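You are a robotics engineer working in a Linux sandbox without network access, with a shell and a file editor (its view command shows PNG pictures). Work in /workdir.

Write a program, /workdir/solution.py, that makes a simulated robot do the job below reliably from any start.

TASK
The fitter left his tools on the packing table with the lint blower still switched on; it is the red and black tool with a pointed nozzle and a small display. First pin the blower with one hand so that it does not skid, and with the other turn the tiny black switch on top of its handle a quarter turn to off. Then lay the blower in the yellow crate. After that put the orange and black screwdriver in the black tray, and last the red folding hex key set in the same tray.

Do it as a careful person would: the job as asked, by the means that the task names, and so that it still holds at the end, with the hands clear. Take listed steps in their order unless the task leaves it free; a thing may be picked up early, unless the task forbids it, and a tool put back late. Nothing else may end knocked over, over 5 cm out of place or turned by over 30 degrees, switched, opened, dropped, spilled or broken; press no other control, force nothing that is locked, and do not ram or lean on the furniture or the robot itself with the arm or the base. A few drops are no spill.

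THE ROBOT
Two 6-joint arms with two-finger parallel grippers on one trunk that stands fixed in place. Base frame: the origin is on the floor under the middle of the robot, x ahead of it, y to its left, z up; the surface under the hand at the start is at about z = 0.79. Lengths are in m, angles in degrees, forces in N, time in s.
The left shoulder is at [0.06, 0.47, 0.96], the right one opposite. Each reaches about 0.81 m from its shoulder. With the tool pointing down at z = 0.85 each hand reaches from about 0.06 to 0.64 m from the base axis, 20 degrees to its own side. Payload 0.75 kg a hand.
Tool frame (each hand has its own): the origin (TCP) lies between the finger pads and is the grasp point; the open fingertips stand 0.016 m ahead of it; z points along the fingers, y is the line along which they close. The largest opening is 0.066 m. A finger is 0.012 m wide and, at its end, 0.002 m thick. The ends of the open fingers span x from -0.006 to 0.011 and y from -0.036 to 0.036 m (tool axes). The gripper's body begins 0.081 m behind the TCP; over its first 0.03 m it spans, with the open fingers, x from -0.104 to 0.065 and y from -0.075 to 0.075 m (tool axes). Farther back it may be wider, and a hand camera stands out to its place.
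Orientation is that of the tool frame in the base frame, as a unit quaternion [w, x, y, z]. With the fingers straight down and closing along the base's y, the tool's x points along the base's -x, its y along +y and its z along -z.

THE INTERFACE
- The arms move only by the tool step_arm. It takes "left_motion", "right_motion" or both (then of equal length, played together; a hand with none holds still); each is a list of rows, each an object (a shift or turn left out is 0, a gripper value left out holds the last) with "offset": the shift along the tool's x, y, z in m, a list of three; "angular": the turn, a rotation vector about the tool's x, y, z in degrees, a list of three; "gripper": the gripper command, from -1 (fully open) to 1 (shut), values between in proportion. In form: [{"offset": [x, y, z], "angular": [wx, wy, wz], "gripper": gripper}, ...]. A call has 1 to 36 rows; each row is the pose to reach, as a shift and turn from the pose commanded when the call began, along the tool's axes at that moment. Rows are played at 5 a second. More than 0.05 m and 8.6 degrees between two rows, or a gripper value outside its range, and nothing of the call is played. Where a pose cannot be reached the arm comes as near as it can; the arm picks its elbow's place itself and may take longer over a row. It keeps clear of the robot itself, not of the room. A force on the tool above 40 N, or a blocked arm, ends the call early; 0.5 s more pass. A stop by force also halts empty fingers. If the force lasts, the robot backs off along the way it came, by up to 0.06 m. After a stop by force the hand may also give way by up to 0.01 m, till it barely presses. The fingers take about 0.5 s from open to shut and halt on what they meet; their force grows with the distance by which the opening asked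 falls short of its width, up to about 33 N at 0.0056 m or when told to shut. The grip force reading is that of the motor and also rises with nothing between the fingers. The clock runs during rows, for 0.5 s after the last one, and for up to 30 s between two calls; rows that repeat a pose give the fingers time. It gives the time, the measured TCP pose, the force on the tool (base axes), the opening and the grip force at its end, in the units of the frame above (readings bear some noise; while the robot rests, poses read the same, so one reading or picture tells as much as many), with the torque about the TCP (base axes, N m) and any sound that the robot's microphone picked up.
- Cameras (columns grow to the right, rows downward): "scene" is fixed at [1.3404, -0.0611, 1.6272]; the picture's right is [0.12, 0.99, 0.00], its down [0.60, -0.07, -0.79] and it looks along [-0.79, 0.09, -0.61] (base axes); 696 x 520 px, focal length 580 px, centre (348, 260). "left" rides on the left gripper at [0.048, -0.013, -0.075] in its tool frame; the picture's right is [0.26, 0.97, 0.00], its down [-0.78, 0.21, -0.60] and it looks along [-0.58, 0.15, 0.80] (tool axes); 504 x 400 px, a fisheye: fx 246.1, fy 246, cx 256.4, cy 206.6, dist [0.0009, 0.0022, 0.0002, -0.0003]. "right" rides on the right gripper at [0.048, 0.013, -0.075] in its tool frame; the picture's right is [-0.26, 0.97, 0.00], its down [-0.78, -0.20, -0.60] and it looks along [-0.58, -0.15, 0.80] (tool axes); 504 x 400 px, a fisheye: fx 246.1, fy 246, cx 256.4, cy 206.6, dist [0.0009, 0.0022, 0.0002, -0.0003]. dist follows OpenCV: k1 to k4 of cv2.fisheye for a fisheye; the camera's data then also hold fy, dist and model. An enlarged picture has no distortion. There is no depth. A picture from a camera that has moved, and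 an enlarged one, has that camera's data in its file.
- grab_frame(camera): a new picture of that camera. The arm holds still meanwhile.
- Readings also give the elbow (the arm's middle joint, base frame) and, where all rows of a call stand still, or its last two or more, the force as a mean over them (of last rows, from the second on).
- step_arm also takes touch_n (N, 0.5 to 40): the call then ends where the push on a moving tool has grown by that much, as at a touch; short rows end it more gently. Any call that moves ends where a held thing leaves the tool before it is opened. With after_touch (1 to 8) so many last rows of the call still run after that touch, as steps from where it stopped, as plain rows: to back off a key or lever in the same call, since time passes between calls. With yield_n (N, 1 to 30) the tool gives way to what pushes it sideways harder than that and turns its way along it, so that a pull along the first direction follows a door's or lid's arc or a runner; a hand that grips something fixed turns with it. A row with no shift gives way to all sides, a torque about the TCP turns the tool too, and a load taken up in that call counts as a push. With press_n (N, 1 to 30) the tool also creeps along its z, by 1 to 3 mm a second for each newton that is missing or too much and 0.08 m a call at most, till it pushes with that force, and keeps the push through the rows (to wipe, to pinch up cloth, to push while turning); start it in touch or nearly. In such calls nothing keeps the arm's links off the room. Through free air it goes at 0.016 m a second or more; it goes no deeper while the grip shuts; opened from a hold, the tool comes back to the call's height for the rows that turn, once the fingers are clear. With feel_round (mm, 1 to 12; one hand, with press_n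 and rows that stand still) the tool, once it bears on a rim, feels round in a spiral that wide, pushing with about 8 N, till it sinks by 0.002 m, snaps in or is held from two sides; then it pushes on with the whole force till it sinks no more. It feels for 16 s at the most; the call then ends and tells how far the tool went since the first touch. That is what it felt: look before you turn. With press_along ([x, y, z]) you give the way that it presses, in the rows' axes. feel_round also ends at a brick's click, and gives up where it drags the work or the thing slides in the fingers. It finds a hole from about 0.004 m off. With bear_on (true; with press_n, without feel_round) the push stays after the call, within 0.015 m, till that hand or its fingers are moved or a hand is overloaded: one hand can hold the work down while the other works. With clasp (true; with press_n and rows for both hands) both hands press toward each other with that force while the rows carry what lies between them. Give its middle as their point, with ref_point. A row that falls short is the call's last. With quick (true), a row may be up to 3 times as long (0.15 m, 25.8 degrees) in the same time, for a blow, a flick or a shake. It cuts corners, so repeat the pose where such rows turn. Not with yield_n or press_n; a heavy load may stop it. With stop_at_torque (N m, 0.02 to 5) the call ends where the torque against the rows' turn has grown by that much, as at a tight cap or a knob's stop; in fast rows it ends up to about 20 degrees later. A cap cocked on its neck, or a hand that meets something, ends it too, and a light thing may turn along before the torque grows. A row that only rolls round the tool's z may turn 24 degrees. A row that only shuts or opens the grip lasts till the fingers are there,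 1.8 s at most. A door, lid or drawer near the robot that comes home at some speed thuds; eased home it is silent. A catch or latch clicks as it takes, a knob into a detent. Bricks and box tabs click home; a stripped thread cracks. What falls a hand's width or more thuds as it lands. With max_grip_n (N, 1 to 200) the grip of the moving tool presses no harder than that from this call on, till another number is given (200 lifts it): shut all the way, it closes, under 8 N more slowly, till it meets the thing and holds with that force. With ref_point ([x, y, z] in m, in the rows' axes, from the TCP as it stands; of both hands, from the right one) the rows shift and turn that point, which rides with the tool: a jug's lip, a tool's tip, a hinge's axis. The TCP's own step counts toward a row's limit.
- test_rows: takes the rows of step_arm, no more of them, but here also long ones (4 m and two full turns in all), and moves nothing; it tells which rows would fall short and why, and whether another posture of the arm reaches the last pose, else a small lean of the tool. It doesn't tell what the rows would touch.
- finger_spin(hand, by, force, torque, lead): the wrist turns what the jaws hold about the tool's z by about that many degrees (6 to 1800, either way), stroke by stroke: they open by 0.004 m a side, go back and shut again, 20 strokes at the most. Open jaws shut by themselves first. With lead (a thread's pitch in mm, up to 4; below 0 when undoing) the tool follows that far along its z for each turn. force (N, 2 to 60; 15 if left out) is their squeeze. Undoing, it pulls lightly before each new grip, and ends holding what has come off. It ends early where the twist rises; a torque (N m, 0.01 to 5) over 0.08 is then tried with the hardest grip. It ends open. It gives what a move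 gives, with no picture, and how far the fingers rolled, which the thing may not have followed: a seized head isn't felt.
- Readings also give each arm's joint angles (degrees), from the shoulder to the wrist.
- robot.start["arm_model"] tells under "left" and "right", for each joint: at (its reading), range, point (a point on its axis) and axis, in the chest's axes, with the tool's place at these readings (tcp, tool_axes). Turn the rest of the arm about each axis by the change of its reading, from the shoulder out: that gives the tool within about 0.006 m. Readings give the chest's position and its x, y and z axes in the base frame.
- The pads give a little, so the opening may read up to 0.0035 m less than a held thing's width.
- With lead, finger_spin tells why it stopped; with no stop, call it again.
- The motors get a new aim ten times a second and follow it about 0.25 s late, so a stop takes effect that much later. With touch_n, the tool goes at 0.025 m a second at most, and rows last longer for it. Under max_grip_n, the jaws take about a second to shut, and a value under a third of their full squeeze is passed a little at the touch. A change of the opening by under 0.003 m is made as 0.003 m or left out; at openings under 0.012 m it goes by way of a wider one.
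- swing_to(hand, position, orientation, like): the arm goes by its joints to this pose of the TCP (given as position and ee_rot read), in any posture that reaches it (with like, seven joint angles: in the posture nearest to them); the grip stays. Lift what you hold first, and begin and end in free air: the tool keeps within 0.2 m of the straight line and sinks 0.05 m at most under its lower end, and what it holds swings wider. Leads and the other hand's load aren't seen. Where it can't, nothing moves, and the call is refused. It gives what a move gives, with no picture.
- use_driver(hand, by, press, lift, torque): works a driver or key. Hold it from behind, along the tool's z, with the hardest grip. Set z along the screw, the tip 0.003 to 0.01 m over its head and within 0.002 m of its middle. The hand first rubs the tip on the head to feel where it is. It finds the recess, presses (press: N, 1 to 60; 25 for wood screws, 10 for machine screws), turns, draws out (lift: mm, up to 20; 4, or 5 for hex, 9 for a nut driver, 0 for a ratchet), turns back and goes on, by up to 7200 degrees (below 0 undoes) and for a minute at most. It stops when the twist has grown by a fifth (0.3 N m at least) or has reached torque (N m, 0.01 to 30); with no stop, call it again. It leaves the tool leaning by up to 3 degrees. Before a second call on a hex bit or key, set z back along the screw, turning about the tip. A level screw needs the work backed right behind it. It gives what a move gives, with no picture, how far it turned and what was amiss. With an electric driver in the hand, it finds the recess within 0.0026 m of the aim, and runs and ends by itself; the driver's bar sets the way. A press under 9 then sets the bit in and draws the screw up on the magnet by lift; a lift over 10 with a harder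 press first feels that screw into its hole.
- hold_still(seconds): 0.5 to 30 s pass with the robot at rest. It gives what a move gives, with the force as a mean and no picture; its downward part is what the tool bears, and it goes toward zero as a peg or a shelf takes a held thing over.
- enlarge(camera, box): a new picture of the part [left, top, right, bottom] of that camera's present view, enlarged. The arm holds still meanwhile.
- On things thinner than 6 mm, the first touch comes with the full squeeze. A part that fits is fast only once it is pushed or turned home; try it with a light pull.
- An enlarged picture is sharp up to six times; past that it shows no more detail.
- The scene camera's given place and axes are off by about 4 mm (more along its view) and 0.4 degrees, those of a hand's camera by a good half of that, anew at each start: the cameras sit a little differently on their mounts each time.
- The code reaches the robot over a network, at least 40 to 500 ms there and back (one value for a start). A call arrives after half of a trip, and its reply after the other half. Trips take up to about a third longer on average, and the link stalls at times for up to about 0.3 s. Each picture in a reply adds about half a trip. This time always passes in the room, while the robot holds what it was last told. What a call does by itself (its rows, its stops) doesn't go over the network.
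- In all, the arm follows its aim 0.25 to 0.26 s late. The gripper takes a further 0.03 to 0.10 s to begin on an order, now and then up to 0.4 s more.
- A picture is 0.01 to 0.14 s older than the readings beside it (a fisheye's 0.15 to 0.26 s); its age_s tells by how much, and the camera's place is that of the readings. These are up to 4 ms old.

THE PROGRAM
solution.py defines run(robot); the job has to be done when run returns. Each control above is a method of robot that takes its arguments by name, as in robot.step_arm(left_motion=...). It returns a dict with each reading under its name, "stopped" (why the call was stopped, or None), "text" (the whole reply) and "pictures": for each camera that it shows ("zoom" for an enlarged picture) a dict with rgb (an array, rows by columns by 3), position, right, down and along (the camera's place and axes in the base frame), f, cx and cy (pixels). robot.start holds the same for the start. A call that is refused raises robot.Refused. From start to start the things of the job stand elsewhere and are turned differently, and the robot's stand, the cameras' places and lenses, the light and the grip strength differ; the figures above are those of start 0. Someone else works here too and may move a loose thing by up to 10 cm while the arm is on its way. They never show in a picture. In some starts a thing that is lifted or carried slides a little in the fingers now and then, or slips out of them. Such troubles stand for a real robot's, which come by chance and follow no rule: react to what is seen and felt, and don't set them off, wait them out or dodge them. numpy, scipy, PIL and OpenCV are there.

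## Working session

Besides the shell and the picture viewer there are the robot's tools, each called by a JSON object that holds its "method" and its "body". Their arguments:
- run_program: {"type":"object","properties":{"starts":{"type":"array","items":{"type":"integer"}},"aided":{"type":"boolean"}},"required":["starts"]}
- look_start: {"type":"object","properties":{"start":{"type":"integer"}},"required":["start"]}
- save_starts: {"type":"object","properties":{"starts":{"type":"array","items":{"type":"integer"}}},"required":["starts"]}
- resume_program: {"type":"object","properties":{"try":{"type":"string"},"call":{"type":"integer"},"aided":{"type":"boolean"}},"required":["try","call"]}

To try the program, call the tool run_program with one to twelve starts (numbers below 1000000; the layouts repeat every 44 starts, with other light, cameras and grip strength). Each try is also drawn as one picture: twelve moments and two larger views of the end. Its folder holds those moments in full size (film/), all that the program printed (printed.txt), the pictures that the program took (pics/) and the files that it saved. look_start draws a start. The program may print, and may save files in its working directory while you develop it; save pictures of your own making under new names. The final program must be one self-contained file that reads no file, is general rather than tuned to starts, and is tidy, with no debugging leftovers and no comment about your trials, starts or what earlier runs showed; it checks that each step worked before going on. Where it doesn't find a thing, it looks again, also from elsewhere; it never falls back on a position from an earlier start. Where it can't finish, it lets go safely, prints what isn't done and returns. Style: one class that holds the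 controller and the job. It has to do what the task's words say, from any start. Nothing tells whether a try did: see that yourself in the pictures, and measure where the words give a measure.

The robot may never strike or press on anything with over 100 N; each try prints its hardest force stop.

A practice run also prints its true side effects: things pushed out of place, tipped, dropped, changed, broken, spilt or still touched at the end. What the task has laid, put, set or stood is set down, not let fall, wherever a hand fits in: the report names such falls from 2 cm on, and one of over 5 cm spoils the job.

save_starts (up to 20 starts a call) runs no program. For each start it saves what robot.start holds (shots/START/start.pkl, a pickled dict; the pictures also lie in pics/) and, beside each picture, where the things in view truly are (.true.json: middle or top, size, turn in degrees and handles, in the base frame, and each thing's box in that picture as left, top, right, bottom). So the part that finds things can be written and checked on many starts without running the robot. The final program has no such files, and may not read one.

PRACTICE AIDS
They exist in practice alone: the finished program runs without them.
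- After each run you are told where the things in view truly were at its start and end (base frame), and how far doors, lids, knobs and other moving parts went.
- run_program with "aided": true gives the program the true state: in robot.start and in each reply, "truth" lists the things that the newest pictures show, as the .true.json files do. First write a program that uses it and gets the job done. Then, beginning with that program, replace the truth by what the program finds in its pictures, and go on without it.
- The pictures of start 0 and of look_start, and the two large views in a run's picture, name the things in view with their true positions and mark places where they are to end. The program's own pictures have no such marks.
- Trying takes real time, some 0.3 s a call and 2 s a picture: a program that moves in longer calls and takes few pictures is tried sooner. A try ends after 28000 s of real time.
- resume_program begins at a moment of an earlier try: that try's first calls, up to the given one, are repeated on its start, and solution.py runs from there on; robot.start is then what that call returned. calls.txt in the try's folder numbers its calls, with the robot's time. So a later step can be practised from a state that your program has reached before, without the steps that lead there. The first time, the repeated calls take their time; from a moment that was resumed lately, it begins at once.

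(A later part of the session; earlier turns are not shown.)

View /workdir/dev/hex4422.png

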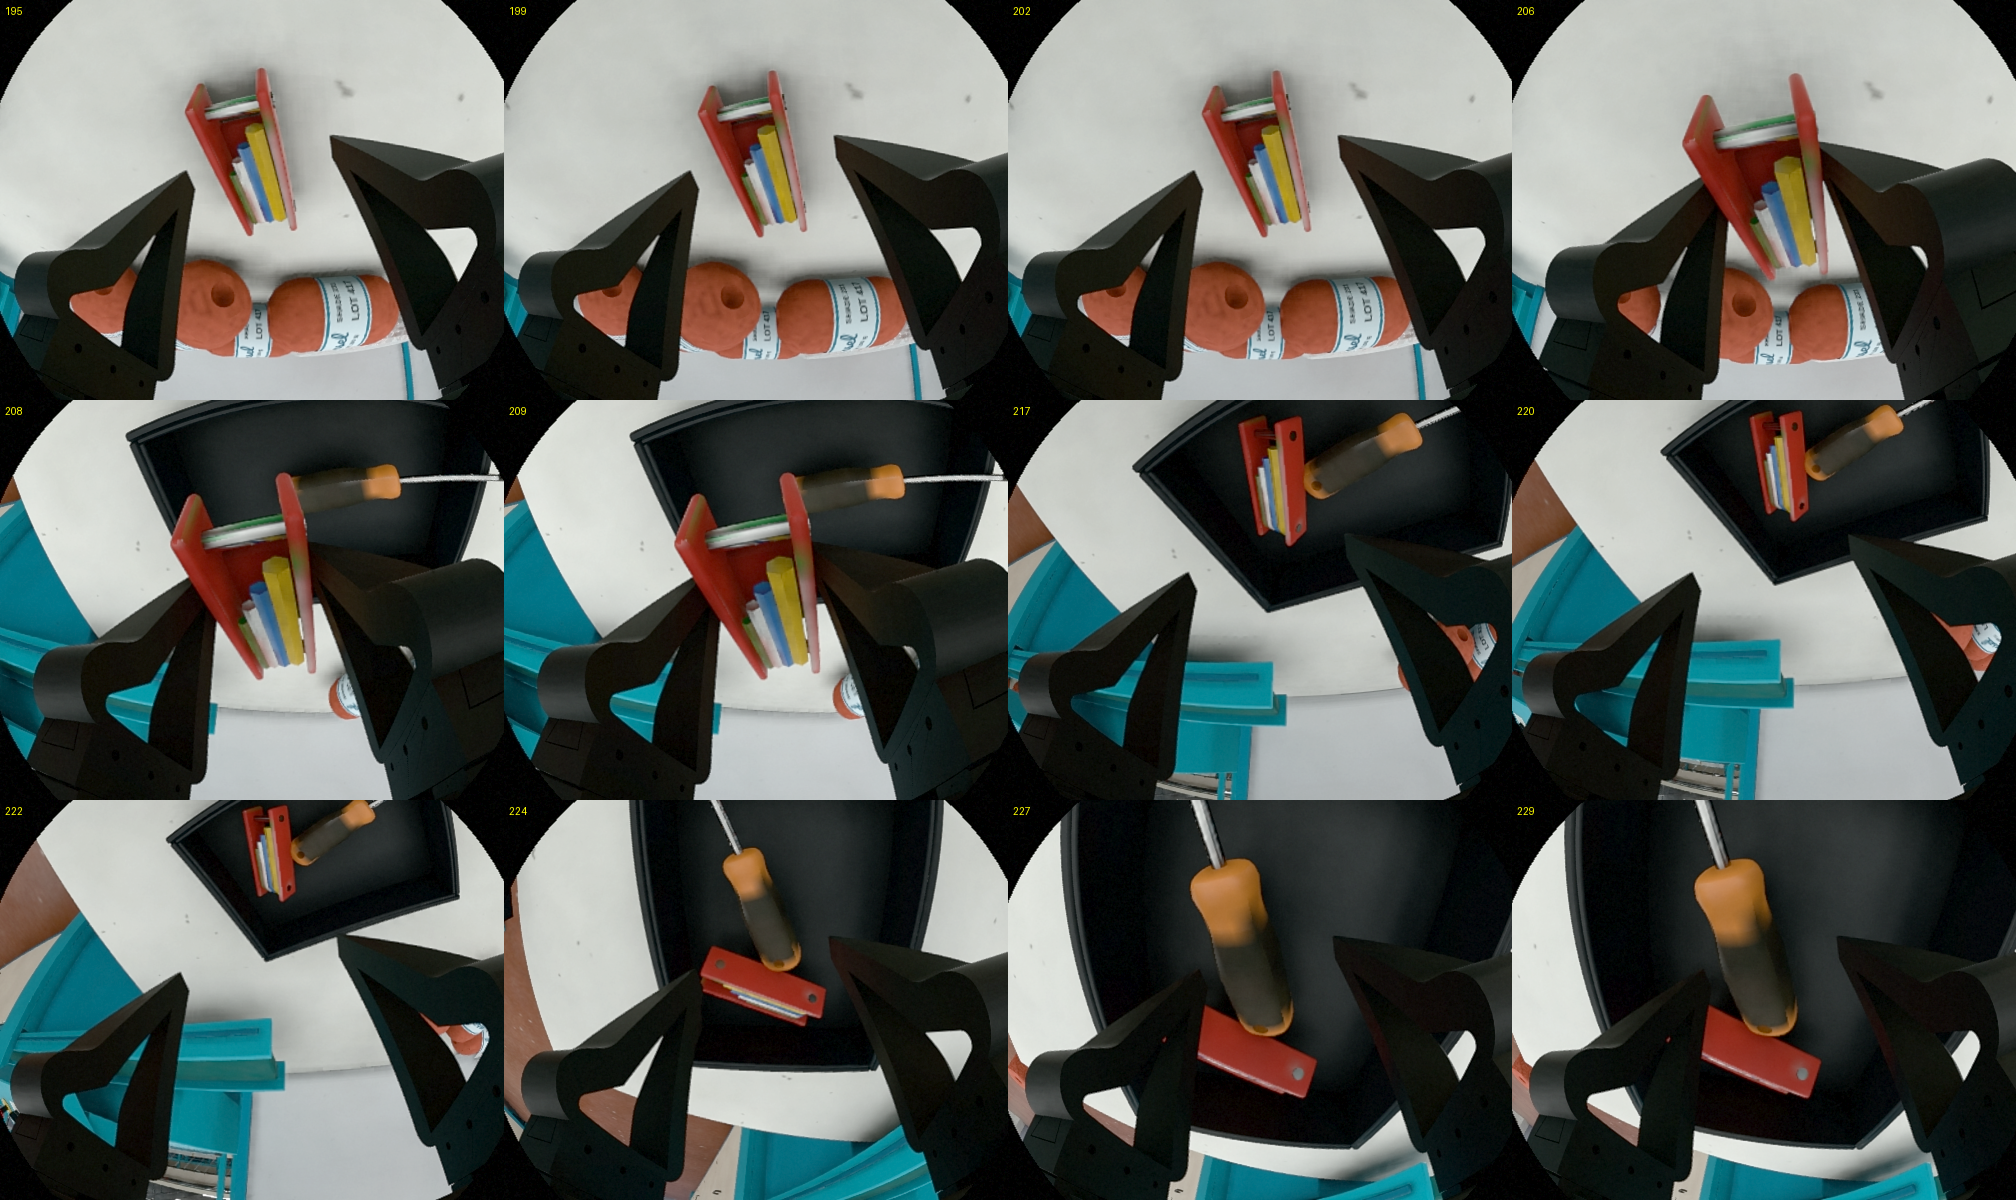

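{"method": "run_program", "body": {"starts": [4446,4449,4452,4455,4458,4461,4464,4467,4470,4473,4476,4479]}}

```text
start 4446: the program ran to its end; ended at 314 s after 128 calls; force stops 0; side effects: none; picture: runs/043_start4446/film.png
truly, at the start (base frame, m): lint blower middle [0.468, -0.015, 0.807], turned -34.0 degrees; lint blower switch middle [0.4, 0.031, 0.835], turned to 90.0 degrees (shut 0.0, open 90.0); steamed yarn crate top [0.495, 0.423, 0.794], turned 170.0 degrees; cross screwdriver middle [0.3, -0.221, 0.805], turned 31.0 degrees; condensate tray top [0.405, -0.51, 0.794], turned 62.0 degrees; hex key set middle [0.58, -0.177, 0.804], turned 135.0 degrees; condensate tray middle [0.405, -0.51, 0.82], turned 62.0 degrees
truly, at the end (base frame, m): lint blower middle [0.52, 0.455, 0.811], turned 6.0 degrees; lint blower switch middle [0.437, 0.447, 0.839], turned to 0.0 degrees (shut 0.0, open 90.0); steamed yarn crate top [0.495, 0.423, 0.794], turned 170.0 degrees; cross screwdriver middle [0.436, -0.523, 0.809], turned 48.0 degrees; condensate tray top [0.406, -0.51, 0.794], turned 63.0 degrees; hex key set middle [0.402, -0.469, 0.808], turned 48.0 degrees
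truly, parts that move: lint blower switch turns from 0 (shut) to 90 (open) degrees: 90 at the start, -0 to 90 on the way, 0 at the end
Done.

start 4449: the program ran to its end; ended at 239 s after 148 calls; force stops 0; side effects: none; picture: runs/043_start4449/film.png
truly, at the start (base frame, m): lint blower middle [0.433, 0.068, 0.807], turned -141.0 degrees; lint blower switch middle [0.497, 0.12, 0.835], turned to 90.0 degrees (shut 0.0, open 90.0); steamed yarn crate top [0.435, 0.529, 0.794], turned -57.0 degrees; cross screwdriver middle [0.324, -0.294, 0.805], turned -126.0 degrees; condensate tray top [0.591, -0.357, 0.794], turned 19.0 degrees; hex key set middle [0.632, -0.078, 0.804], turned 57.0 degrees; condensate tray middle [0.591, -0.357, 0.82], turned 19.0 degrees
truly, at the end (base frame, m): lint blower middle [0.46, 0.521, 0.811], turned 122.0 degrees; lint blower switch middle [0.503, 0.45, 0.839], turned to 0.0 degrees (shut 0.0, open 90.0); steamed yarn crate top [0.435, 0.529, 0.794], turned -57.0 degrees; cross screwdriver middle [0.602, -0.389, 0.809], turned -147.0 degrees; condensate tray top [0.591, -0.357, 0.794], turned 19.0 degrees; hex key set middle [0.556, -0.344, 0.808], turned 33.0 degrees
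truly, parts that move: lint blower switch turns from 0 (shut) to 90 (open) degrees: 90 at the start, -0 to 90 on the way, 0 at the end
Done.

start 4452: the program ran to its end; ended at 273 s after 162 calls; force stops 0; side effects: none; picture: runs/043_start4452/film.png
truly, at the start (base frame, m): lint blower middle [0.428, -0.241, 0.807], turned -82.0 degrees; lint blower switch middle [0.417, -0.159, 0.835], turned to 90.0 degrees (shut 0.0, open 90.0); steamed yarn crate top [0.469, 0.281, 0.794], turned 148.0 degrees; cross screwdriver middle [0.306, -0.539, 0.805], turned 113.0 degrees; condensate tray top [0.527, -0.575, 0.794], turned -89.0 degrees; hex key set middle [0.623, -0.281, 0.804], turned -114.0 degrees; steamed yarn crate middle [0.469, 0.281, 0.84], turned 148.0 degrees; condensate tray middle [0.527, -0.575, 0.82], turned -89.0 degrees
truly, at the end (base frame, m): lint blower middle [0.494, 0.28, 0.811], turned -32.0 degrees; lint blower switch middle [0.424, 0.324, 0.839], turned to 0.0 degrees (shut 0.0, open 90.0); steamed yarn crate top [0.469, 0.281, 0.794], turned 148.0 degrees; cross screwdriver middle [0.494, -0.582, 0.809], turned 107.0 degrees; condensate tray top [0.527, -0.575, 0.794], turned -89.0 degrees; hex key set middle [0.554, -0.541, 0.808], turned 109.0 degrees; steamed yarn crate middle [0.469, 0.281, 0.84], turned 148.0 degrees
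truly, parts that move: lint blower switch turns from 0 (shut) to 90 (open) degrees: 90 at the start, -0 to 90 on the way, 0 at the end
Trying again: the blower is somewhere else now.
Done.

start 4455: the program ran to its end; ended at 281 s after 162 calls; force stops 0; side effects: none; picture: runs/043_start4455/film.png
truly, at the start (base frame, m): lint blower middle [0.509, -0.157, 0.807], turned -116.0 degrees; lint blower switch middle [0.544, -0.083, 0.835], turned to 90.0 degrees (shut 0.0, open 90.0); steamed yarn crate top [0.381, 0.302, 0.794], turned 80.0 degrees; cross screwdriver middle [0.279, -0.517, 0.805], turned -106.0 degrees; condensate tray top [0.593, -0.466, 0.794], turned 69.0 degrees; hex key set middle [0.661, -0.228, 0.804], turned 160.0 degrees; steamed yarn crate middle [0.381, 0.302, 0.84], turned 80.0 degrees
truly, at the end (base frame, m): lint blower middle [0.406, 0.276, 0.811], turned -86.0 degrees; lint blower switch middle [0.4, 0.358, 0.839], turned to 0.0 degrees (shut 0.0, open 90.0); steamed yarn crate top [0.381, 0.302, 0.794], turned 80.0 degrees; cross screwdriver middle [0.568, -0.449, 0.809], turned 83.0 degrees; condensate tray top [0.594, -0.466, 0.794], turned 69.0 degrees; hex key set middle [0.64, -0.428, 0.808], turned -110.0 degrees; steamed yarn crate middle [0.381, 0.302, 0.84], turned 80.0 degrees
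truly, parts that move: lint blower switch turns from 0 (shut) to 90 (open) degrees: 90 at the start, -0 to 90 on the way, 0 at the end
Trying again: the right hand did not get down to its place.
Done.

start 4458: the program ran to its end; ended at 264 s after 126 calls; force stops 0; side effects: none; picture: runs/043_start4458/film.png
truly, at the start (base frame, m): lint blower middle [0.355, 0.119, 0.807], turned -117.0 degrees; lint blower switch middle [0.393, 0.192, 0.835], turned to 90.0 degrees (shut 0.0, open 90.0); steamed yarn crate top [0.523, 0.489, 0.794], turned -90.0 degrees; cross screwdriver middle [0.281, -0.291, 0.805], turned -115.0 degrees; condensate tray top [0.594, -0.38, 0.794], turned 65.0 degrees; hex key set middle [0.515, -0.095, 0.804], turned 148.0 degrees; condensate tray middle [0.594, -0.38, 0.82], turned 65.0 degrees
truly, at the end (base frame, m): lint blower middle [0.535, 0.476, 0.811], turned 92.0 degrees; lint blower switch middle [0.538, 0.393, 0.839], turned to 0.0 degrees (shut 0.0, open 90.0); steamed yarn crate top [0.523, 0.489, 0.794], turned -90.0 degrees; cross screwdriver middle [0.564, -0.362, 0.809], turned 80.0 degrees; condensate tray top [0.594, -0.38, 0.794], turned 65.0 degrees; hex key set middle [0.63, -0.352, 0.808], turned -114.0 degrees
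truly, parts that move: lint blower switch turns from 0 (shut) to 90 (open) degrees: 90 at the start, -0 to 90 on the way, 0 at the end
Done.

start 4461: the program ran to its end; ended at 307 s after 163 calls; force stops 0; side effects: none; picture: runs/043_start4461/film.png
truly, at the start (base frame, m): lint blower middle [0.431, -0.216, 0.807], turned -86.0 degrees; lint blower switch middle [0.426, -0.134, 0.835], turned to 90.0 degrees (shut 0.0, open 90.0); steamed yarn crate top [0.442, 0.218, 0.794], turned 150.0 degrees; cross screwdriver middle [0.285, -0.499, 0.805], turned 93.0 degrees; condensate tray top [0.508, -0.614, 0.794], turned 90.0 degrees; hex key set middle [0.569, -0.38, 0.804], turned 60.0 degrees; steamed yarn crate middle [0.442, 0.218, 0.84], turned 150.0 degrees; condensate tray middle [0.508, -0.614, 0.82], turned 90.0 degrees
truly, at the end (base frame, m): lint blower middle [0.469, 0.219, 0.811], turned -30.0 degrees; lint blower switch middle [0.397, 0.261, 0.839], turned to 0.0 degrees (shut 0.0, open 90.0); steamed yarn crate top [0.442, 0.218, 0.794], turned 150.0 degrees; cross screwdriver middle [0.479, -0.604, 0.809], turned 104.0 degrees; condensate tray top [0.509, -0.614, 0.794], turned 90.0 degrees; hex key set middle [0.537, -0.566, 0.808], turned -74.0 degrees; steamed yarn crate middle [0.442, 0.218, 0.84], turned 150.0 degrees
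truly, parts that move: lint blower switch turns from 0 (shut) to 90 (open) degrees: 90 at the start, -0 to 90 on the way, 0 at the end
Trying again: the hex key set slipped out of the right hand.
Done.

start 4464: the program ran to its end; ended at 291 s after 161 calls; force stops 0; side effects: none; picture: runs/043_start4464/film.png
truly, at the start (base frame, m): lint blower middle [0.453, -0.105, 0.807], turned -161.0 degrees; lint blower switch middle [0.532, -0.079, 0.835], turned to 90.0 degrees (shut 0.0, open 90.0); steamed yarn crate top [0.54, 0.193, 0.794], turned -169.0 degrees; cross screwdriver middle [0.284, -0.57, 0.805], turned 96.0 degrees; condensate tray top [0.641, -0.574, 0.794], turned -169.0 degrees; hex key set middle [0.668, -0.374, 0.804], turned -59.0 degrees; steamed yarn crate middle [0.54, 0.193, 0.84], turned -169.0 degrees
truly, at the end (base frame, m): lint blower middle [0.552, 0.164, 0.811], turned -3.0 degrees; lint blower switch middle [0.469, 0.168, 0.839], turned to 0.0 degrees (shut 0.0, open 90.0); steamed yarn crate top [0.546, 0.187, 0.794], turned -167.0 degrees; cross screwdriver middle [0.635, -0.538, 0.809], turned 27.0 degrees; condensate tray top [0.642, -0.574, 0.794], turned -169.0 degrees; hex key set middle [0.683, -0.589, 0.808], turned -4.0 degrees
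truly, parts that move: lint blower switch turns from 0 (shut) to 90 (open) degrees: 90 at the start, -0 to 90 on the way, 0 at the end
Trying again: the left hand did not get down to its place.
Done.

start 4467: the program ran to its end; ended at 316 s after 172 calls; force stops 0; side effects: none; picture: runs/043_start4467/film.png
truly, at the start (base frame, m): lint blower middle [0.377, -0.013, 0.807], turned -165.0 degrees; lint blower switch middle [0.456, 0.009, 0.835], turned to 90.0 degrees (shut 0.0, open 90.0); steamed yarn crate top [0.501, 0.468, 0.794], turned 100.0 degrees; cross screwdriver middle [0.361, -0.281, 0.805], turned 151.0 degrees; condensate tray top [0.644, -0.463, 0.794], turned -12.0 degrees; hex key set middle [0.673, -0.166, 0.804], turned -40.0 degrees
truly, at the end (base frame, m): lint blower middle [0.521, 0.452, 0.811], turned -95.0 degrees; lint blower switch middle [0.527, 0.534, 0.839], turned to 0.0 degrees (shut 0.0, open 90.0); steamed yarn crate top [0.501, 0.468, 0.794], turned 100.0 degrees; cross screwdriver middle [0.643, -0.488, 0.809], turned -24.0 degrees; condensate tray top [0.645, -0.463, 0.794], turned -12.0 degrees; hex key set middle [0.693, -0.443, 0.808], turned -26.0 degrees
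truly, parts that move: lint blower switch turns from 0 (shut) to 90 (open) degrees: 90 at the start, 0 to 90 on the way, 0 at the end
Done.

start 4470: the program ran to its end; ended at 309 s after 153 calls; force stops 0; side effects: none; picture: runs/043_start4470/film.png
truly, at the start (base frame, m): lint blower middle [0.426, 0.075, 0.807], turned -78.0 degrees; lint blower switch middle [0.408, 0.156, 0.835], turned to 90.0 degrees (shut 0.0, open 90.0); steamed yarn crate top [0.417, 0.499, 0.794], turned 161.0 degrees; cross screwdriver middle [0.305, -0.127, 0.805], turned 163.0 degrees; condensate tray top [0.489, -0.357, 0.794], turned -121.0 degrees; hex key set middle [0.627, -0.075, 0.804], turned 7.0 degrees; condensate tray middle [0.489, -0.357, 0.82], turned -121.0 degrees; steamed yarn crate middle [0.417, 0.499, 0.84], turned 161.0 degrees
truly, at the end (base frame, m): lint blower middle [0.444, 0.506, 0.811], turned -19.0 degrees; lint blower switch middle [0.365, 0.533, 0.839], turned to 0.0 degrees (shut 0.0, open 90.0); steamed yarn crate top [0.417, 0.499, 0.794], turned 161.0 degrees; cross screwdriver middle [0.464, -0.34, 0.809], turned -136.0 degrees; condensate tray top [0.489, -0.357, 0.794], turned -121.0 degrees; hex key set middle [0.492, -0.397, 0.808], turned 44.0 degrees; condensate tray middle [0.489, -0.357, 0.82], turned -121.0 degrees
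truly, parts that move: lint blower switch turns from 0 (shut) to 90 (open) degrees: 90 at the start, -0 to 90 on the way, 0 at the end
Trying again: the screwdriver is somewhere else now.
Done.

start 4473: the program ran to its end; ended at 247 s after 145 calls; force stops 0; side effects: none; picture: runs/043_start4473/film.png
truly, at the start (base frame, m): lint blower middle [0.429, -0.009, 0.807], turned -100.0 degrees; lint blower switch middle [0.442, 0.072, 0.835], turned to 90.0 degrees (shut 0.0, open 90.0); steamed yarn crate top [0.454, 0.38, 0.794], turned -170.0 degrees; cross screwdriver middle [0.312, -0.404, 0.805], turned -98.0 degrees; condensate tray top [0.511, -0.507, 0.794], turned 65.0 degrees; hex key set middle [0.579, -0.222, 0.804], turned -92.0 degrees; condensate tray middle [0.511, -0.507, 0.82], turned 65.0 degrees
truly, at the end (base frame, m): lint blower middle [0.432, 0.401, 0.811], turned 173.0 degrees; lint blower switch middle [0.514, 0.39, 0.839], turned to 0.0 degrees (shut 0.0, open 90.0); steamed yarn crate top [0.454, 0.38, 0.794], turned -170.0 degrees; cross screwdriver middle [0.477, -0.483, 0.809], turned -131.0 degrees; condensate tray top [0.509, -0.502, 0.794], turned 65.0 degrees; hex key set middle [0.516, -0.542, 0.808], turned -130.0 degrees; steamed yarn crate middle [0.454, 0.38, 0.84], turned -170.0 degrees
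truly, parts that move: lint blower switch turns from 0 (shut) to 90 (open) degrees: 90 at the start, -0 to 90 on the way, 0 at the end
Trying again: the blower slipped out of the left hand.
Done.

start 4476: the program ran to its end; ended at 270 s after 146 calls; force stops 0; side effects: none; picture: runs/043_start4476/film.png
truly, at the start (base frame, m): lint blower middle [0.367, 0.048, 0.807], turned -104.0 degrees; lint blower switch middle [0.387, 0.129, 0.835], turned to 90.0 degrees (shut 0.0, open 90.0); steamed yarn crate top [0.525, 0.441, 0.794], turned 115.0 degrees; cross screwdriver middle [0.357, -0.228, 0.805], turned -77.0 degrees; condensate tray top [0.569, -0.447, 0.794], turned -55.0 degrees; hex key set middle [0.694, -0.17, 0.804], turned 41.0 degrees
truly, at the end (base frame, m): lint blower middle [0.545, 0.426, 0.811], turned -65.0 degrees; lint blower switch middle [0.511, 0.501, 0.839], turned to 0.0 degrees (shut 0.0, open 90.0); steamed yarn crate top [0.525, 0.441, 0.794], turned 115.0 degrees; cross screwdriver middle [0.545, -0.463, 0.809], turned -71.0 degrees; condensate tray top [0.57, -0.447, 0.794], turned -55.0 degrees; hex key set middle [0.604, -0.467, 0.808], turned 109.0 degrees
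truly, parts that move: lint blower switch turns from 0 (shut) to 90 (open) degrees: 90 at the start, -0 to 90 on the way, 0 at the end
Done.

start 4479: the program ran to its end; ended at 294 s after 148 calls; force stops 0; side effects: none; picture: runs/043_start4479/film.png
truly, at the start (base frame, m): lint blower middle [0.464, 0.004, 0.807], turned -105.0 degrees; lint blower switch middle [0.484, 0.083, 0.835], turned to 90.0 degrees (shut 0.0, open 90.0); steamed yarn crate top [0.564, 0.441, 0.794], turned 153.0 degrees; cross screwdriver middle [0.404, -0.296, 0.805], turned 95.0 degrees; condensate tray top [0.633, -0.421, 0.794], turned -48.0 degrees; hex key set middle [0.5, -0.191, 0.804], turned 41.0 degrees
truly, at the end (base frame, m): lint blower middle [0.601, 0.47, 0.811], turned -11.0 degrees; lint blower switch middle [0.52, 0.486, 0.839], turned to 0.0 degrees (shut 0.0, open 90.0); steamed yarn crate top [0.564, 0.441, 0.794], turned 153.0 degrees; cross screwdriver middle [0.618, -0.438, 0.809], turned -62.0 degrees; condensate tray top [0.637, -0.42, 0.794], turned -48.0 degrees; hex key set middle [0.683, -0.433, 0.808], turned -46.0 degrees
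truly, parts that move: lint blower switch turns from 0 (shut) to 90 (open) degrees: 90 at the start, -0 to 90 on the way, 0 at the end
Trying again: the screwdriver slipped out of the right hand.
Done.
```

View /workdir/runs/043_start4464/film.png

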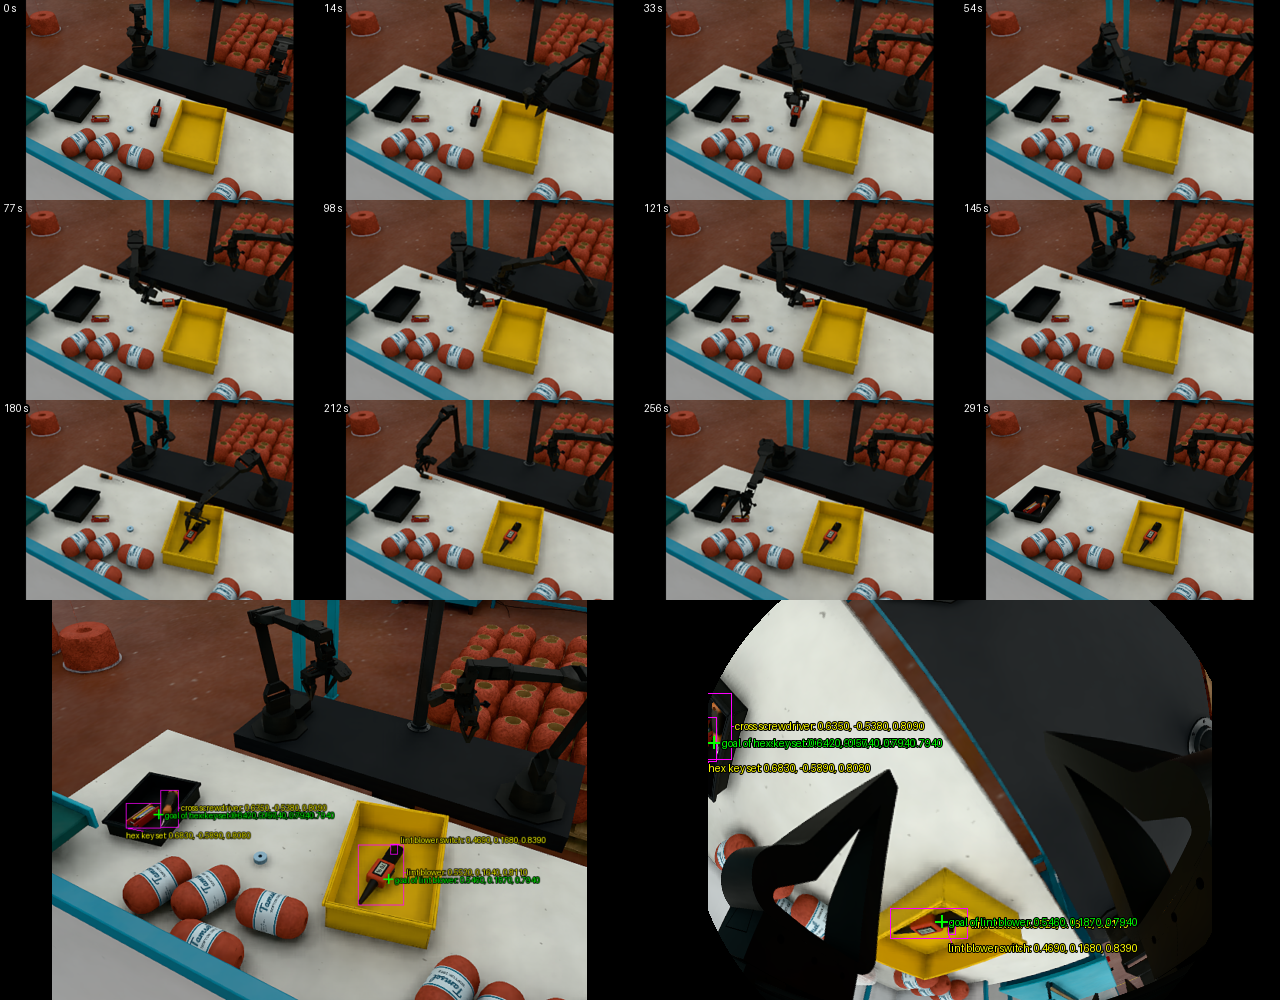

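View /workdir/runs/043_start4455/film.png

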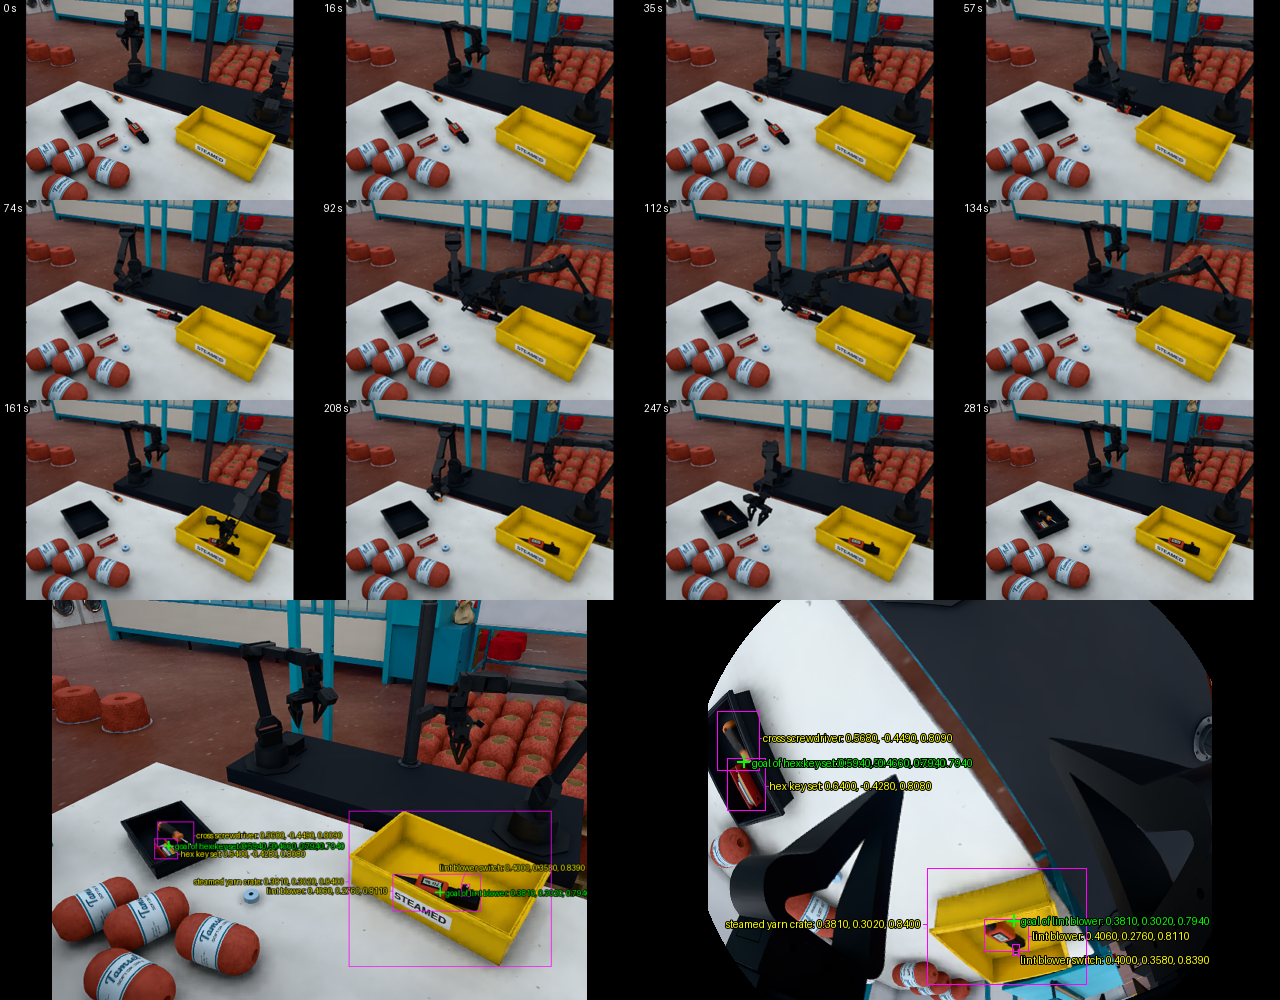

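{"method": "run_program", "body": {"starts": [4488,4491,4494,4497,4500,4503,4506,4509,4512,4515]}}

```text
start 4488: the program ran to its end; ended at 288 s after 161 calls; force stops 0; side effects: none; picture: runs/044_start4488/film.png
truly, at the start (base frame, m): lint blower middle [0.411, 0.072, 0.807], turned -46.0 degrees; lint blower switch middle [0.354, 0.131, 0.835], turned to 90.0 degrees (shut 0.0, open 90.0); steamed yarn crate top [0.491, 0.564, 0.794], turned -160.0 degrees; cross screwdriver middle [0.264, -0.153, 0.805], turned -117.0 degrees; condensate tray top [0.573, -0.315, 0.794], turned -72.0 degrees; hex key set middle [0.599, -0.054, 0.804], turned -30.0 degrees; wax ring middle [0.65, 0.109, 0.798], turned -90.0 degrees; condensate tray middle [0.573, -0.315, 0.82], turned -72.0 degrees
truly, at the end (base frame, m): lint blower middle [0.488, 0.538, 0.811], turned 6.0 degrees; lint blower switch middle [0.406, 0.529, 0.839], turned to 0.0 degrees (shut 0.0, open 90.0); steamed yarn crate top [0.492, 0.564, 0.794], turned -160.0 degrees; cross screwdriver middle [0.543, -0.324, 0.809], turned -86.0 degrees; condensate tray top [0.571, -0.315, 0.794], turned -72.0 degrees; hex key set middle [0.605, -0.338, 0.808], turned 95.0 degrees
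truly, parts that move: lint blower switch turns from 0 (shut) to 90 (open) degrees: 90 at the start, -0 to 90 on the way, 0 at the end
Trying again: the blower slipped out of the left hand.
Done.

start 4491: the program ran to its end; ended at 273 s after 156 calls; force stops 0; side effects: none; picture: runs/044_start4491/film.png
truly, at the start (base frame, m): lint blower middle [0.45, -0.079, 0.807], turned -23.0 degrees; lint blower switch middle [0.373, -0.048, 0.835], turned to 90.0 degrees (shut 0.0, open 90.0); steamed yarn crate top [0.521, 0.268, 0.794], turned -55.0 degrees; cross screwdriver middle [0.33, -0.533, 0.805], turned -117.0 degrees; condensate tray top [0.584, -0.572, 0.794], turned -30.0 degrees; hex key set middle [0.603, -0.307, 0.804], turned 29.0 degrees; steamed yarn crate middle [0.521, 0.268, 0.84], turned -55.0 degrees
truly, at the end (base frame, m): lint blower middle [0.546, 0.26, 0.811], turned -55.0 degrees; lint blower switch middle [0.499, 0.328, 0.839], turned to 0.0 degrees (shut 0.0, open 90.0); steamed yarn crate top [0.521, 0.268, 0.794], turned -55.0 degrees; cross screwdriver middle [0.605, -0.542, 0.809], turned -14.0 degrees; condensate tray top [0.585, -0.572, 0.794], turned -30.0 degrees; hex key set middle [0.616, -0.61, 0.808], turned -31.0 degrees; steamed yarn crate middle [0.521, 0.268, 0.84], turned -55.0 degrees
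truly, parts that move: lint blower switch turns from 0 (shut) to 90 (open) degrees: 90 at the start, 0 to 90 on the way, 0 at the end
Trying again: the screwdriver is somewhere else now.
Done.

start 4494: the program ran to its end; ended at 252 s after 152 calls; force stops 0; side effects: none; picture: runs/044_start4494/film.png
truly, at the start (base frame, m): lint blower middle [0.431, -0.232, 0.807], turned -86.0 degrees; lint blower switch middle [0.425, -0.15, 0.835], turned to 90.0 degrees (shut 0.0, open 90.0); steamed yarn crate top [0.447, 0.3, 0.794], turned -37.0 degrees; cross screwdriver middle [0.275, -0.34, 0.805], turned 118.0 degrees; condensate tray top [0.526, -0.561, 0.794], turned -4.0 degrees; hex key set middle [0.573, -0.296, 0.804], turned 65.0 degrees; steamed yarn crate middle [0.447, 0.3, 0.84], turned -37.0 degrees; condensate tray middle [0.526, -0.561, 0.82], turned -4.0 degrees
truly, at the end (base frame, m): lint blower middle [0.474, 0.296, 0.811], turned -38.0 degrees; lint blower switch middle [0.409, 0.347, 0.839], turned to 0.0 degrees (shut 0.0, open 90.0); steamed yarn crate top [0.447, 0.3, 0.794], turned -37.0 degrees; cross screwdriver middle [0.53, -0.529, 0.809], turned 11.0 degrees; condensate tray top [0.528, -0.561, 0.794], turned -4.0 degrees; hex key set middle [0.561, -0.593, 0.808], turned -5.0 degrees; steamed yarn crate middle [0.447, 0.3, 0.84], turned -37.0 degrees
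truly, parts that move: lint blower switch turns from 0 (shut) to 90 (open) degrees: 90 at the start, -0 to 90 on the way, 0 at the end
Done.

start 4497: the program ran to its end; ended at 337 s after 183 calls; force stops 0; side effects: none; picture: runs/044_start4497/film.png
truly, at the start (base frame, m): lint blower middle [0.513, 0.072, 0.807], turned -94.0 degrees; lint blower switch middle [0.519, 0.154, 0.835], turned to 90.0 degrees (shut 0.0, open 90.0); steamed yarn crate top [0.403, 0.515, 0.794], turned -89.0 degrees; cross screwdriver middle [0.364, -0.103, 0.805], turned -86.0 degrees; condensate tray top [0.493, -0.448, 0.794], turned -174.0 degrees; hex key set middle [0.675, -0.184, 0.804], turned -162.0 degrees; condensate tray middle [0.493, -0.448, 0.82], turned -174.0 degrees
truly, at the end (base frame, m): lint blower middle [0.417, 0.5, 0.811], turned 78.0 degrees; lint blower switch middle [0.399, 0.419, 0.839], turned to 0.0 degrees (shut 0.0, open 90.0); steamed yarn crate top [0.403, 0.515, 0.794], turned -89.0 degrees; cross screwdriver middle [0.499, -0.472, 0.802], turned -155.0 degrees; condensate tray top [0.494, -0.447, 0.794], turned -174.0 degrees; hex key set middle [0.465, -0.414, 0.808], turned -158.0 degrees
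truly, parts that move: lint blower switch turns from 0 (shut) to 90 (open) degrees: 90 at the start, -0 to 90 on the way, 0 at the end
Trying again: the screwdriver slipped out of the right hand.
Trying again: the screwdriver slipped out of the right hand.
Done.

start 4500: the program ran to its end; ended at 254 s after 150 calls; force stops 0; side effects: none; picture: runs/044_start4500/film.png
truly, at the start (base frame, m): lint blower middle [0.523, -0.142, 0.807], turned -83.0 degrees; lint blower switch middle [0.512, -0.06, 0.835], turned to 90.0 degrees (shut 0.0, open 90.0); steamed yarn crate top [0.466, 0.302, 0.794], turned 60.0 degrees; cross screwdriver middle [0.327, -0.42, 0.805], turned 65.0 degrees; condensate tray top [0.635, -0.604, 0.794], turned 171.0 degrees; hex key set middle [0.649, -0.372, 0.804], turned 11.0 degrees; steamed yarn crate middle [0.466, 0.302, 0.84], turned 60.0 degrees
truly, at the end (base frame, m): lint blower middle [0.483, 0.27, 0.811], turned -106.0 degrees; lint blower switch middle [0.506, 0.349, 0.839], turned to 0.0 degrees (shut 0.0, open 90.0); steamed yarn crate top [0.466, 0.302, 0.794], turned 60.0 degrees; cross screwdriver middle [0.641, -0.57, 0.809], turned 4.0 degrees; condensate tray top [0.637, -0.604, 0.794], turned 171.0 degrees; hex key set middle [0.671, -0.634, 0.808], turned -9.0 degrees; steamed yarn crate middle [0.466, 0.302, 0.84], turned 60.0 degrees
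truly, parts that move: lint blower switch turns from 0 (shut) to 90 (open) degrees: 90 at the start, 0 to 90 on the way, 0 at the end
Done.

start 4503: the program ran to its end; ended at 297 s after 170 calls; force stops 0; side effects: none; picture: runs/044_start4503/film.png
truly, at the start (base frame, m): lint blower middle [0.399, -0.141, 0.807], turned -89.0 degrees; lint blower switch middle [0.397, -0.058, 0.835], turned to 90.0 degrees (shut 0.0, open 90.0); steamed yarn crate top [0.485, 0.306, 0.794], turned -63.0 degrees; cross screwdriver middle [0.35, -0.556, 0.805], turned 97.0 degrees; condensate tray top [0.609, -0.662, 0.794], turned 104.0 degrees; hex key set middle [0.47, -0.379, 0.804], turned -163.0 degrees; steamed yarn crate middle [0.485, 0.306, 0.84], turned -63.0 degrees
truly, at the end (base frame, m): lint blower middle [0.505, 0.29, 0.811], turned -64.0 degrees; lint blower switch middle [0.468, 0.364, 0.839], turned to 0.0 degrees (shut 0.0, open 90.0); steamed yarn crate top [0.485, 0.306, 0.794], turned -63.0 degrees; cross screwdriver middle [0.575, -0.668, 0.809], turned -93.0 degrees; condensate tray top [0.609, -0.662, 0.794], turned 104.0 degrees; hex key set middle [0.645, -0.705, 0.808], turned 119.0 degrees; steamed yarn crate middle [0.485, 0.306, 0.84], turned -63.0 degrees
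truly, parts that move: lint blower switch turns from 0 (shut) to 90 (open) degrees: 90 at the start, -0 to 90 on the way, 0 at the end
Trying again: the blower slipped out of the right hand.
Done.

start 4506: the program ran to its end; ended at 238 s after 128 calls; force stops 0; side effects: none; picture: runs/044_start4506/film.png
truly, at the start (base frame, m): lint blower middle [0.44, 0.006, 0.807], turned -80.0 degrees; lint blower switch middle [0.425, 0.087, 0.835], turned to 90.0 degrees (shut 0.0, open 90.0); steamed yarn crate top [0.601, 0.372, 0.794], turned -95.0 degrees; cross screwdriver middle [0.301, -0.25, 0.805], turned -76.0 degrees; condensate tray top [0.586, -0.503, 0.794], turned 21.0 degrees; hex key set middle [0.449, -0.187, 0.804], turned 0.0 degrees
truly, at the end (base frame, m): lint blower middle [0.601, 0.352, 0.811], turned -80.0 degrees; lint blower switch middle [0.587, 0.433, 0.839], turned to 0.0 degrees (shut 0.0, open 90.0); steamed yarn crate top [0.601, 0.372, 0.794], turned -95.0 degrees; cross screwdriver middle [0.601, -0.534, 0.809], turned 7.0 degrees; condensate tray top [0.587, -0.503, 0.794], turned 21.0 degrees; hex key set middle [0.629, -0.471, 0.808], turned 20.0 degrees
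truly, parts that move: lint blower switch turns from 0 (shut) to 90 (open) degrees: 90 at the start, 0 to 90 on the way, 0 at the end
Done.

start 4509: the program ran to its end; ended at 243 s after 137 calls; force stops 0; side effects: none; picture: runs/044_start4509/film.png
truly, at the start (base frame, m): lint blower middle [0.411, 0.003, 0.807], turned -120.0 degrees; lint blower switch middle [0.452, 0.075, 0.835], turned to 90.0 degrees (shut 0.0, open 90.0); steamed yarn crate top [0.512, 0.429, 0.794], turned 132.0 degrees; cross screwdriver middle [0.316, -0.269, 0.805], turned 101.0 degrees; condensate tray top [0.608, -0.477, 0.794], turned 12.0 degrees; hex key set middle [0.522, -0.188, 0.804], turned 4.0 degrees; condensate tray middle [0.608, -0.477, 0.82], turned 12.0 degrees
truly, at the end (base frame, m): lint blower middle [0.513, 0.451, 0.811], turned 116.0 degrees; lint blower switch middle [0.549, 0.377, 0.839], turned to 0.0 degrees (shut 0.0, open 90.0); steamed yarn crate top [0.512, 0.429, 0.794], turned 132.0 degrees; cross screwdriver middle [0.603, -0.449, 0.809], turned 26.0 degrees; condensate tray top [0.609, -0.477, 0.794], turned 12.0 degrees; hex key set middle [0.654, -0.5, 0.808], turned 26.0 degrees
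truly, parts that move: lint blower switch turns from 0 (shut) to 90 (open) degrees: 90 at the start, 0 to 90 on the way, 0 at the end
Done.

start 4512: the program ran to its end; ended at 278 s after 156 calls; force stops 0; side effects: none; picture: runs/044_start4512/film.png
truly, at the start (base frame, m): lint blower middle [0.564, 0.063, 0.807], turned -78.0 degrees; lint blower switch middle [0.547, 0.144, 0.835], turned to 90.0 degrees (shut 0.0, open 90.0); steamed yarn crate top [0.465, 0.44, 0.794], turned 15.0 degrees; cross screwdriver middle [0.394, -0.156, 0.805], turned 10.0 degrees; condensate tray top [0.474, -0.389, 0.794], turned -80.0 degrees; hex key set middle [0.603, -0.127, 0.804], turned 176.0 degrees; condensate tray middle [0.474, -0.389, 0.82], turned -80.0 degrees
truly, at the end (base frame, m): lint blower middle [0.482, 0.46, 0.811], turned 16.0 degrees; lint blower switch middle [0.403, 0.437, 0.839], turned to 0.0 degrees (shut 0.0, open 90.0); steamed yarn crate top [0.465, 0.44, 0.794], turned 15.0 degrees; cross screwdriver middle [0.507, -0.383, 0.809], turned 87.0 degrees; condensate tray top [0.475, -0.389, 0.794], turned -80.0 degrees; hex key set middle [0.447, -0.359, 0.808], turned 100.0 degrees; condensate tray middle [0.475, -0.389, 0.82], turned -80.0 degrees
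truly, parts that move: lint blower switch turns from 0 (shut) to 90 (open) degrees: 90 at the start, -0 to 90 on the way, 0 at the end
Trying again: the screwdriver slipped out of the right hand.
Done.

start 4515: the program ran to its end; ended at 264 s after 148 calls; force stops 0; side effects: none; picture: runs/044_start4515/film.png
truly, at the start (base frame, m): lint blower middle [0.379, -0.167, 0.807], turned -155.0 degrees; lint blower switch middle [0.454, -0.132, 0.835], turned to 90.0 degrees (shut 0.0, open 90.0); steamed yarn crate top [0.465, 0.293, 0.794], turned -90.0 degrees; cross screwdriver middle [0.285, -0.368, 0.805], turned -131.0 degrees; condensate tray top [0.579, -0.518, 0.794], turned 141.0 degrees; hex key set middle [0.543, -0.268, 0.804], turned 88.0 degrees; steamed yarn crate middle [0.465, 0.293, 0.84], turned -90.0 degrees; condensate tray middle [0.579, -0.518, 0.82], turned 141.0 degrees
truly, at the end (base frame, m): lint blower middle [0.482, 0.278, 0.811], turned -90.0 degrees; lint blower switch middle [0.482, 0.361, 0.839], turned to 0.0 degrees (shut 0.0, open 90.0); steamed yarn crate top [0.465, 0.293, 0.794], turned -90.0 degrees; cross screwdriver middle [0.56, -0.539, 0.809], turned -55.0 degrees; condensate tray top [0.583, -0.516, 0.794], turned 141.0 degrees; hex key set middle [0.624, -0.524, 0.808], turned -39.0 degrees; steamed yarn crate middle [0.465, 0.293, 0.84], turned -90.0 degrees
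truly, parts that move: lint blower switch turns from 0 (shut) to 90 (open) degrees: 90 at the start, -0 to 90 on the way, 0 at the end
Done.
```

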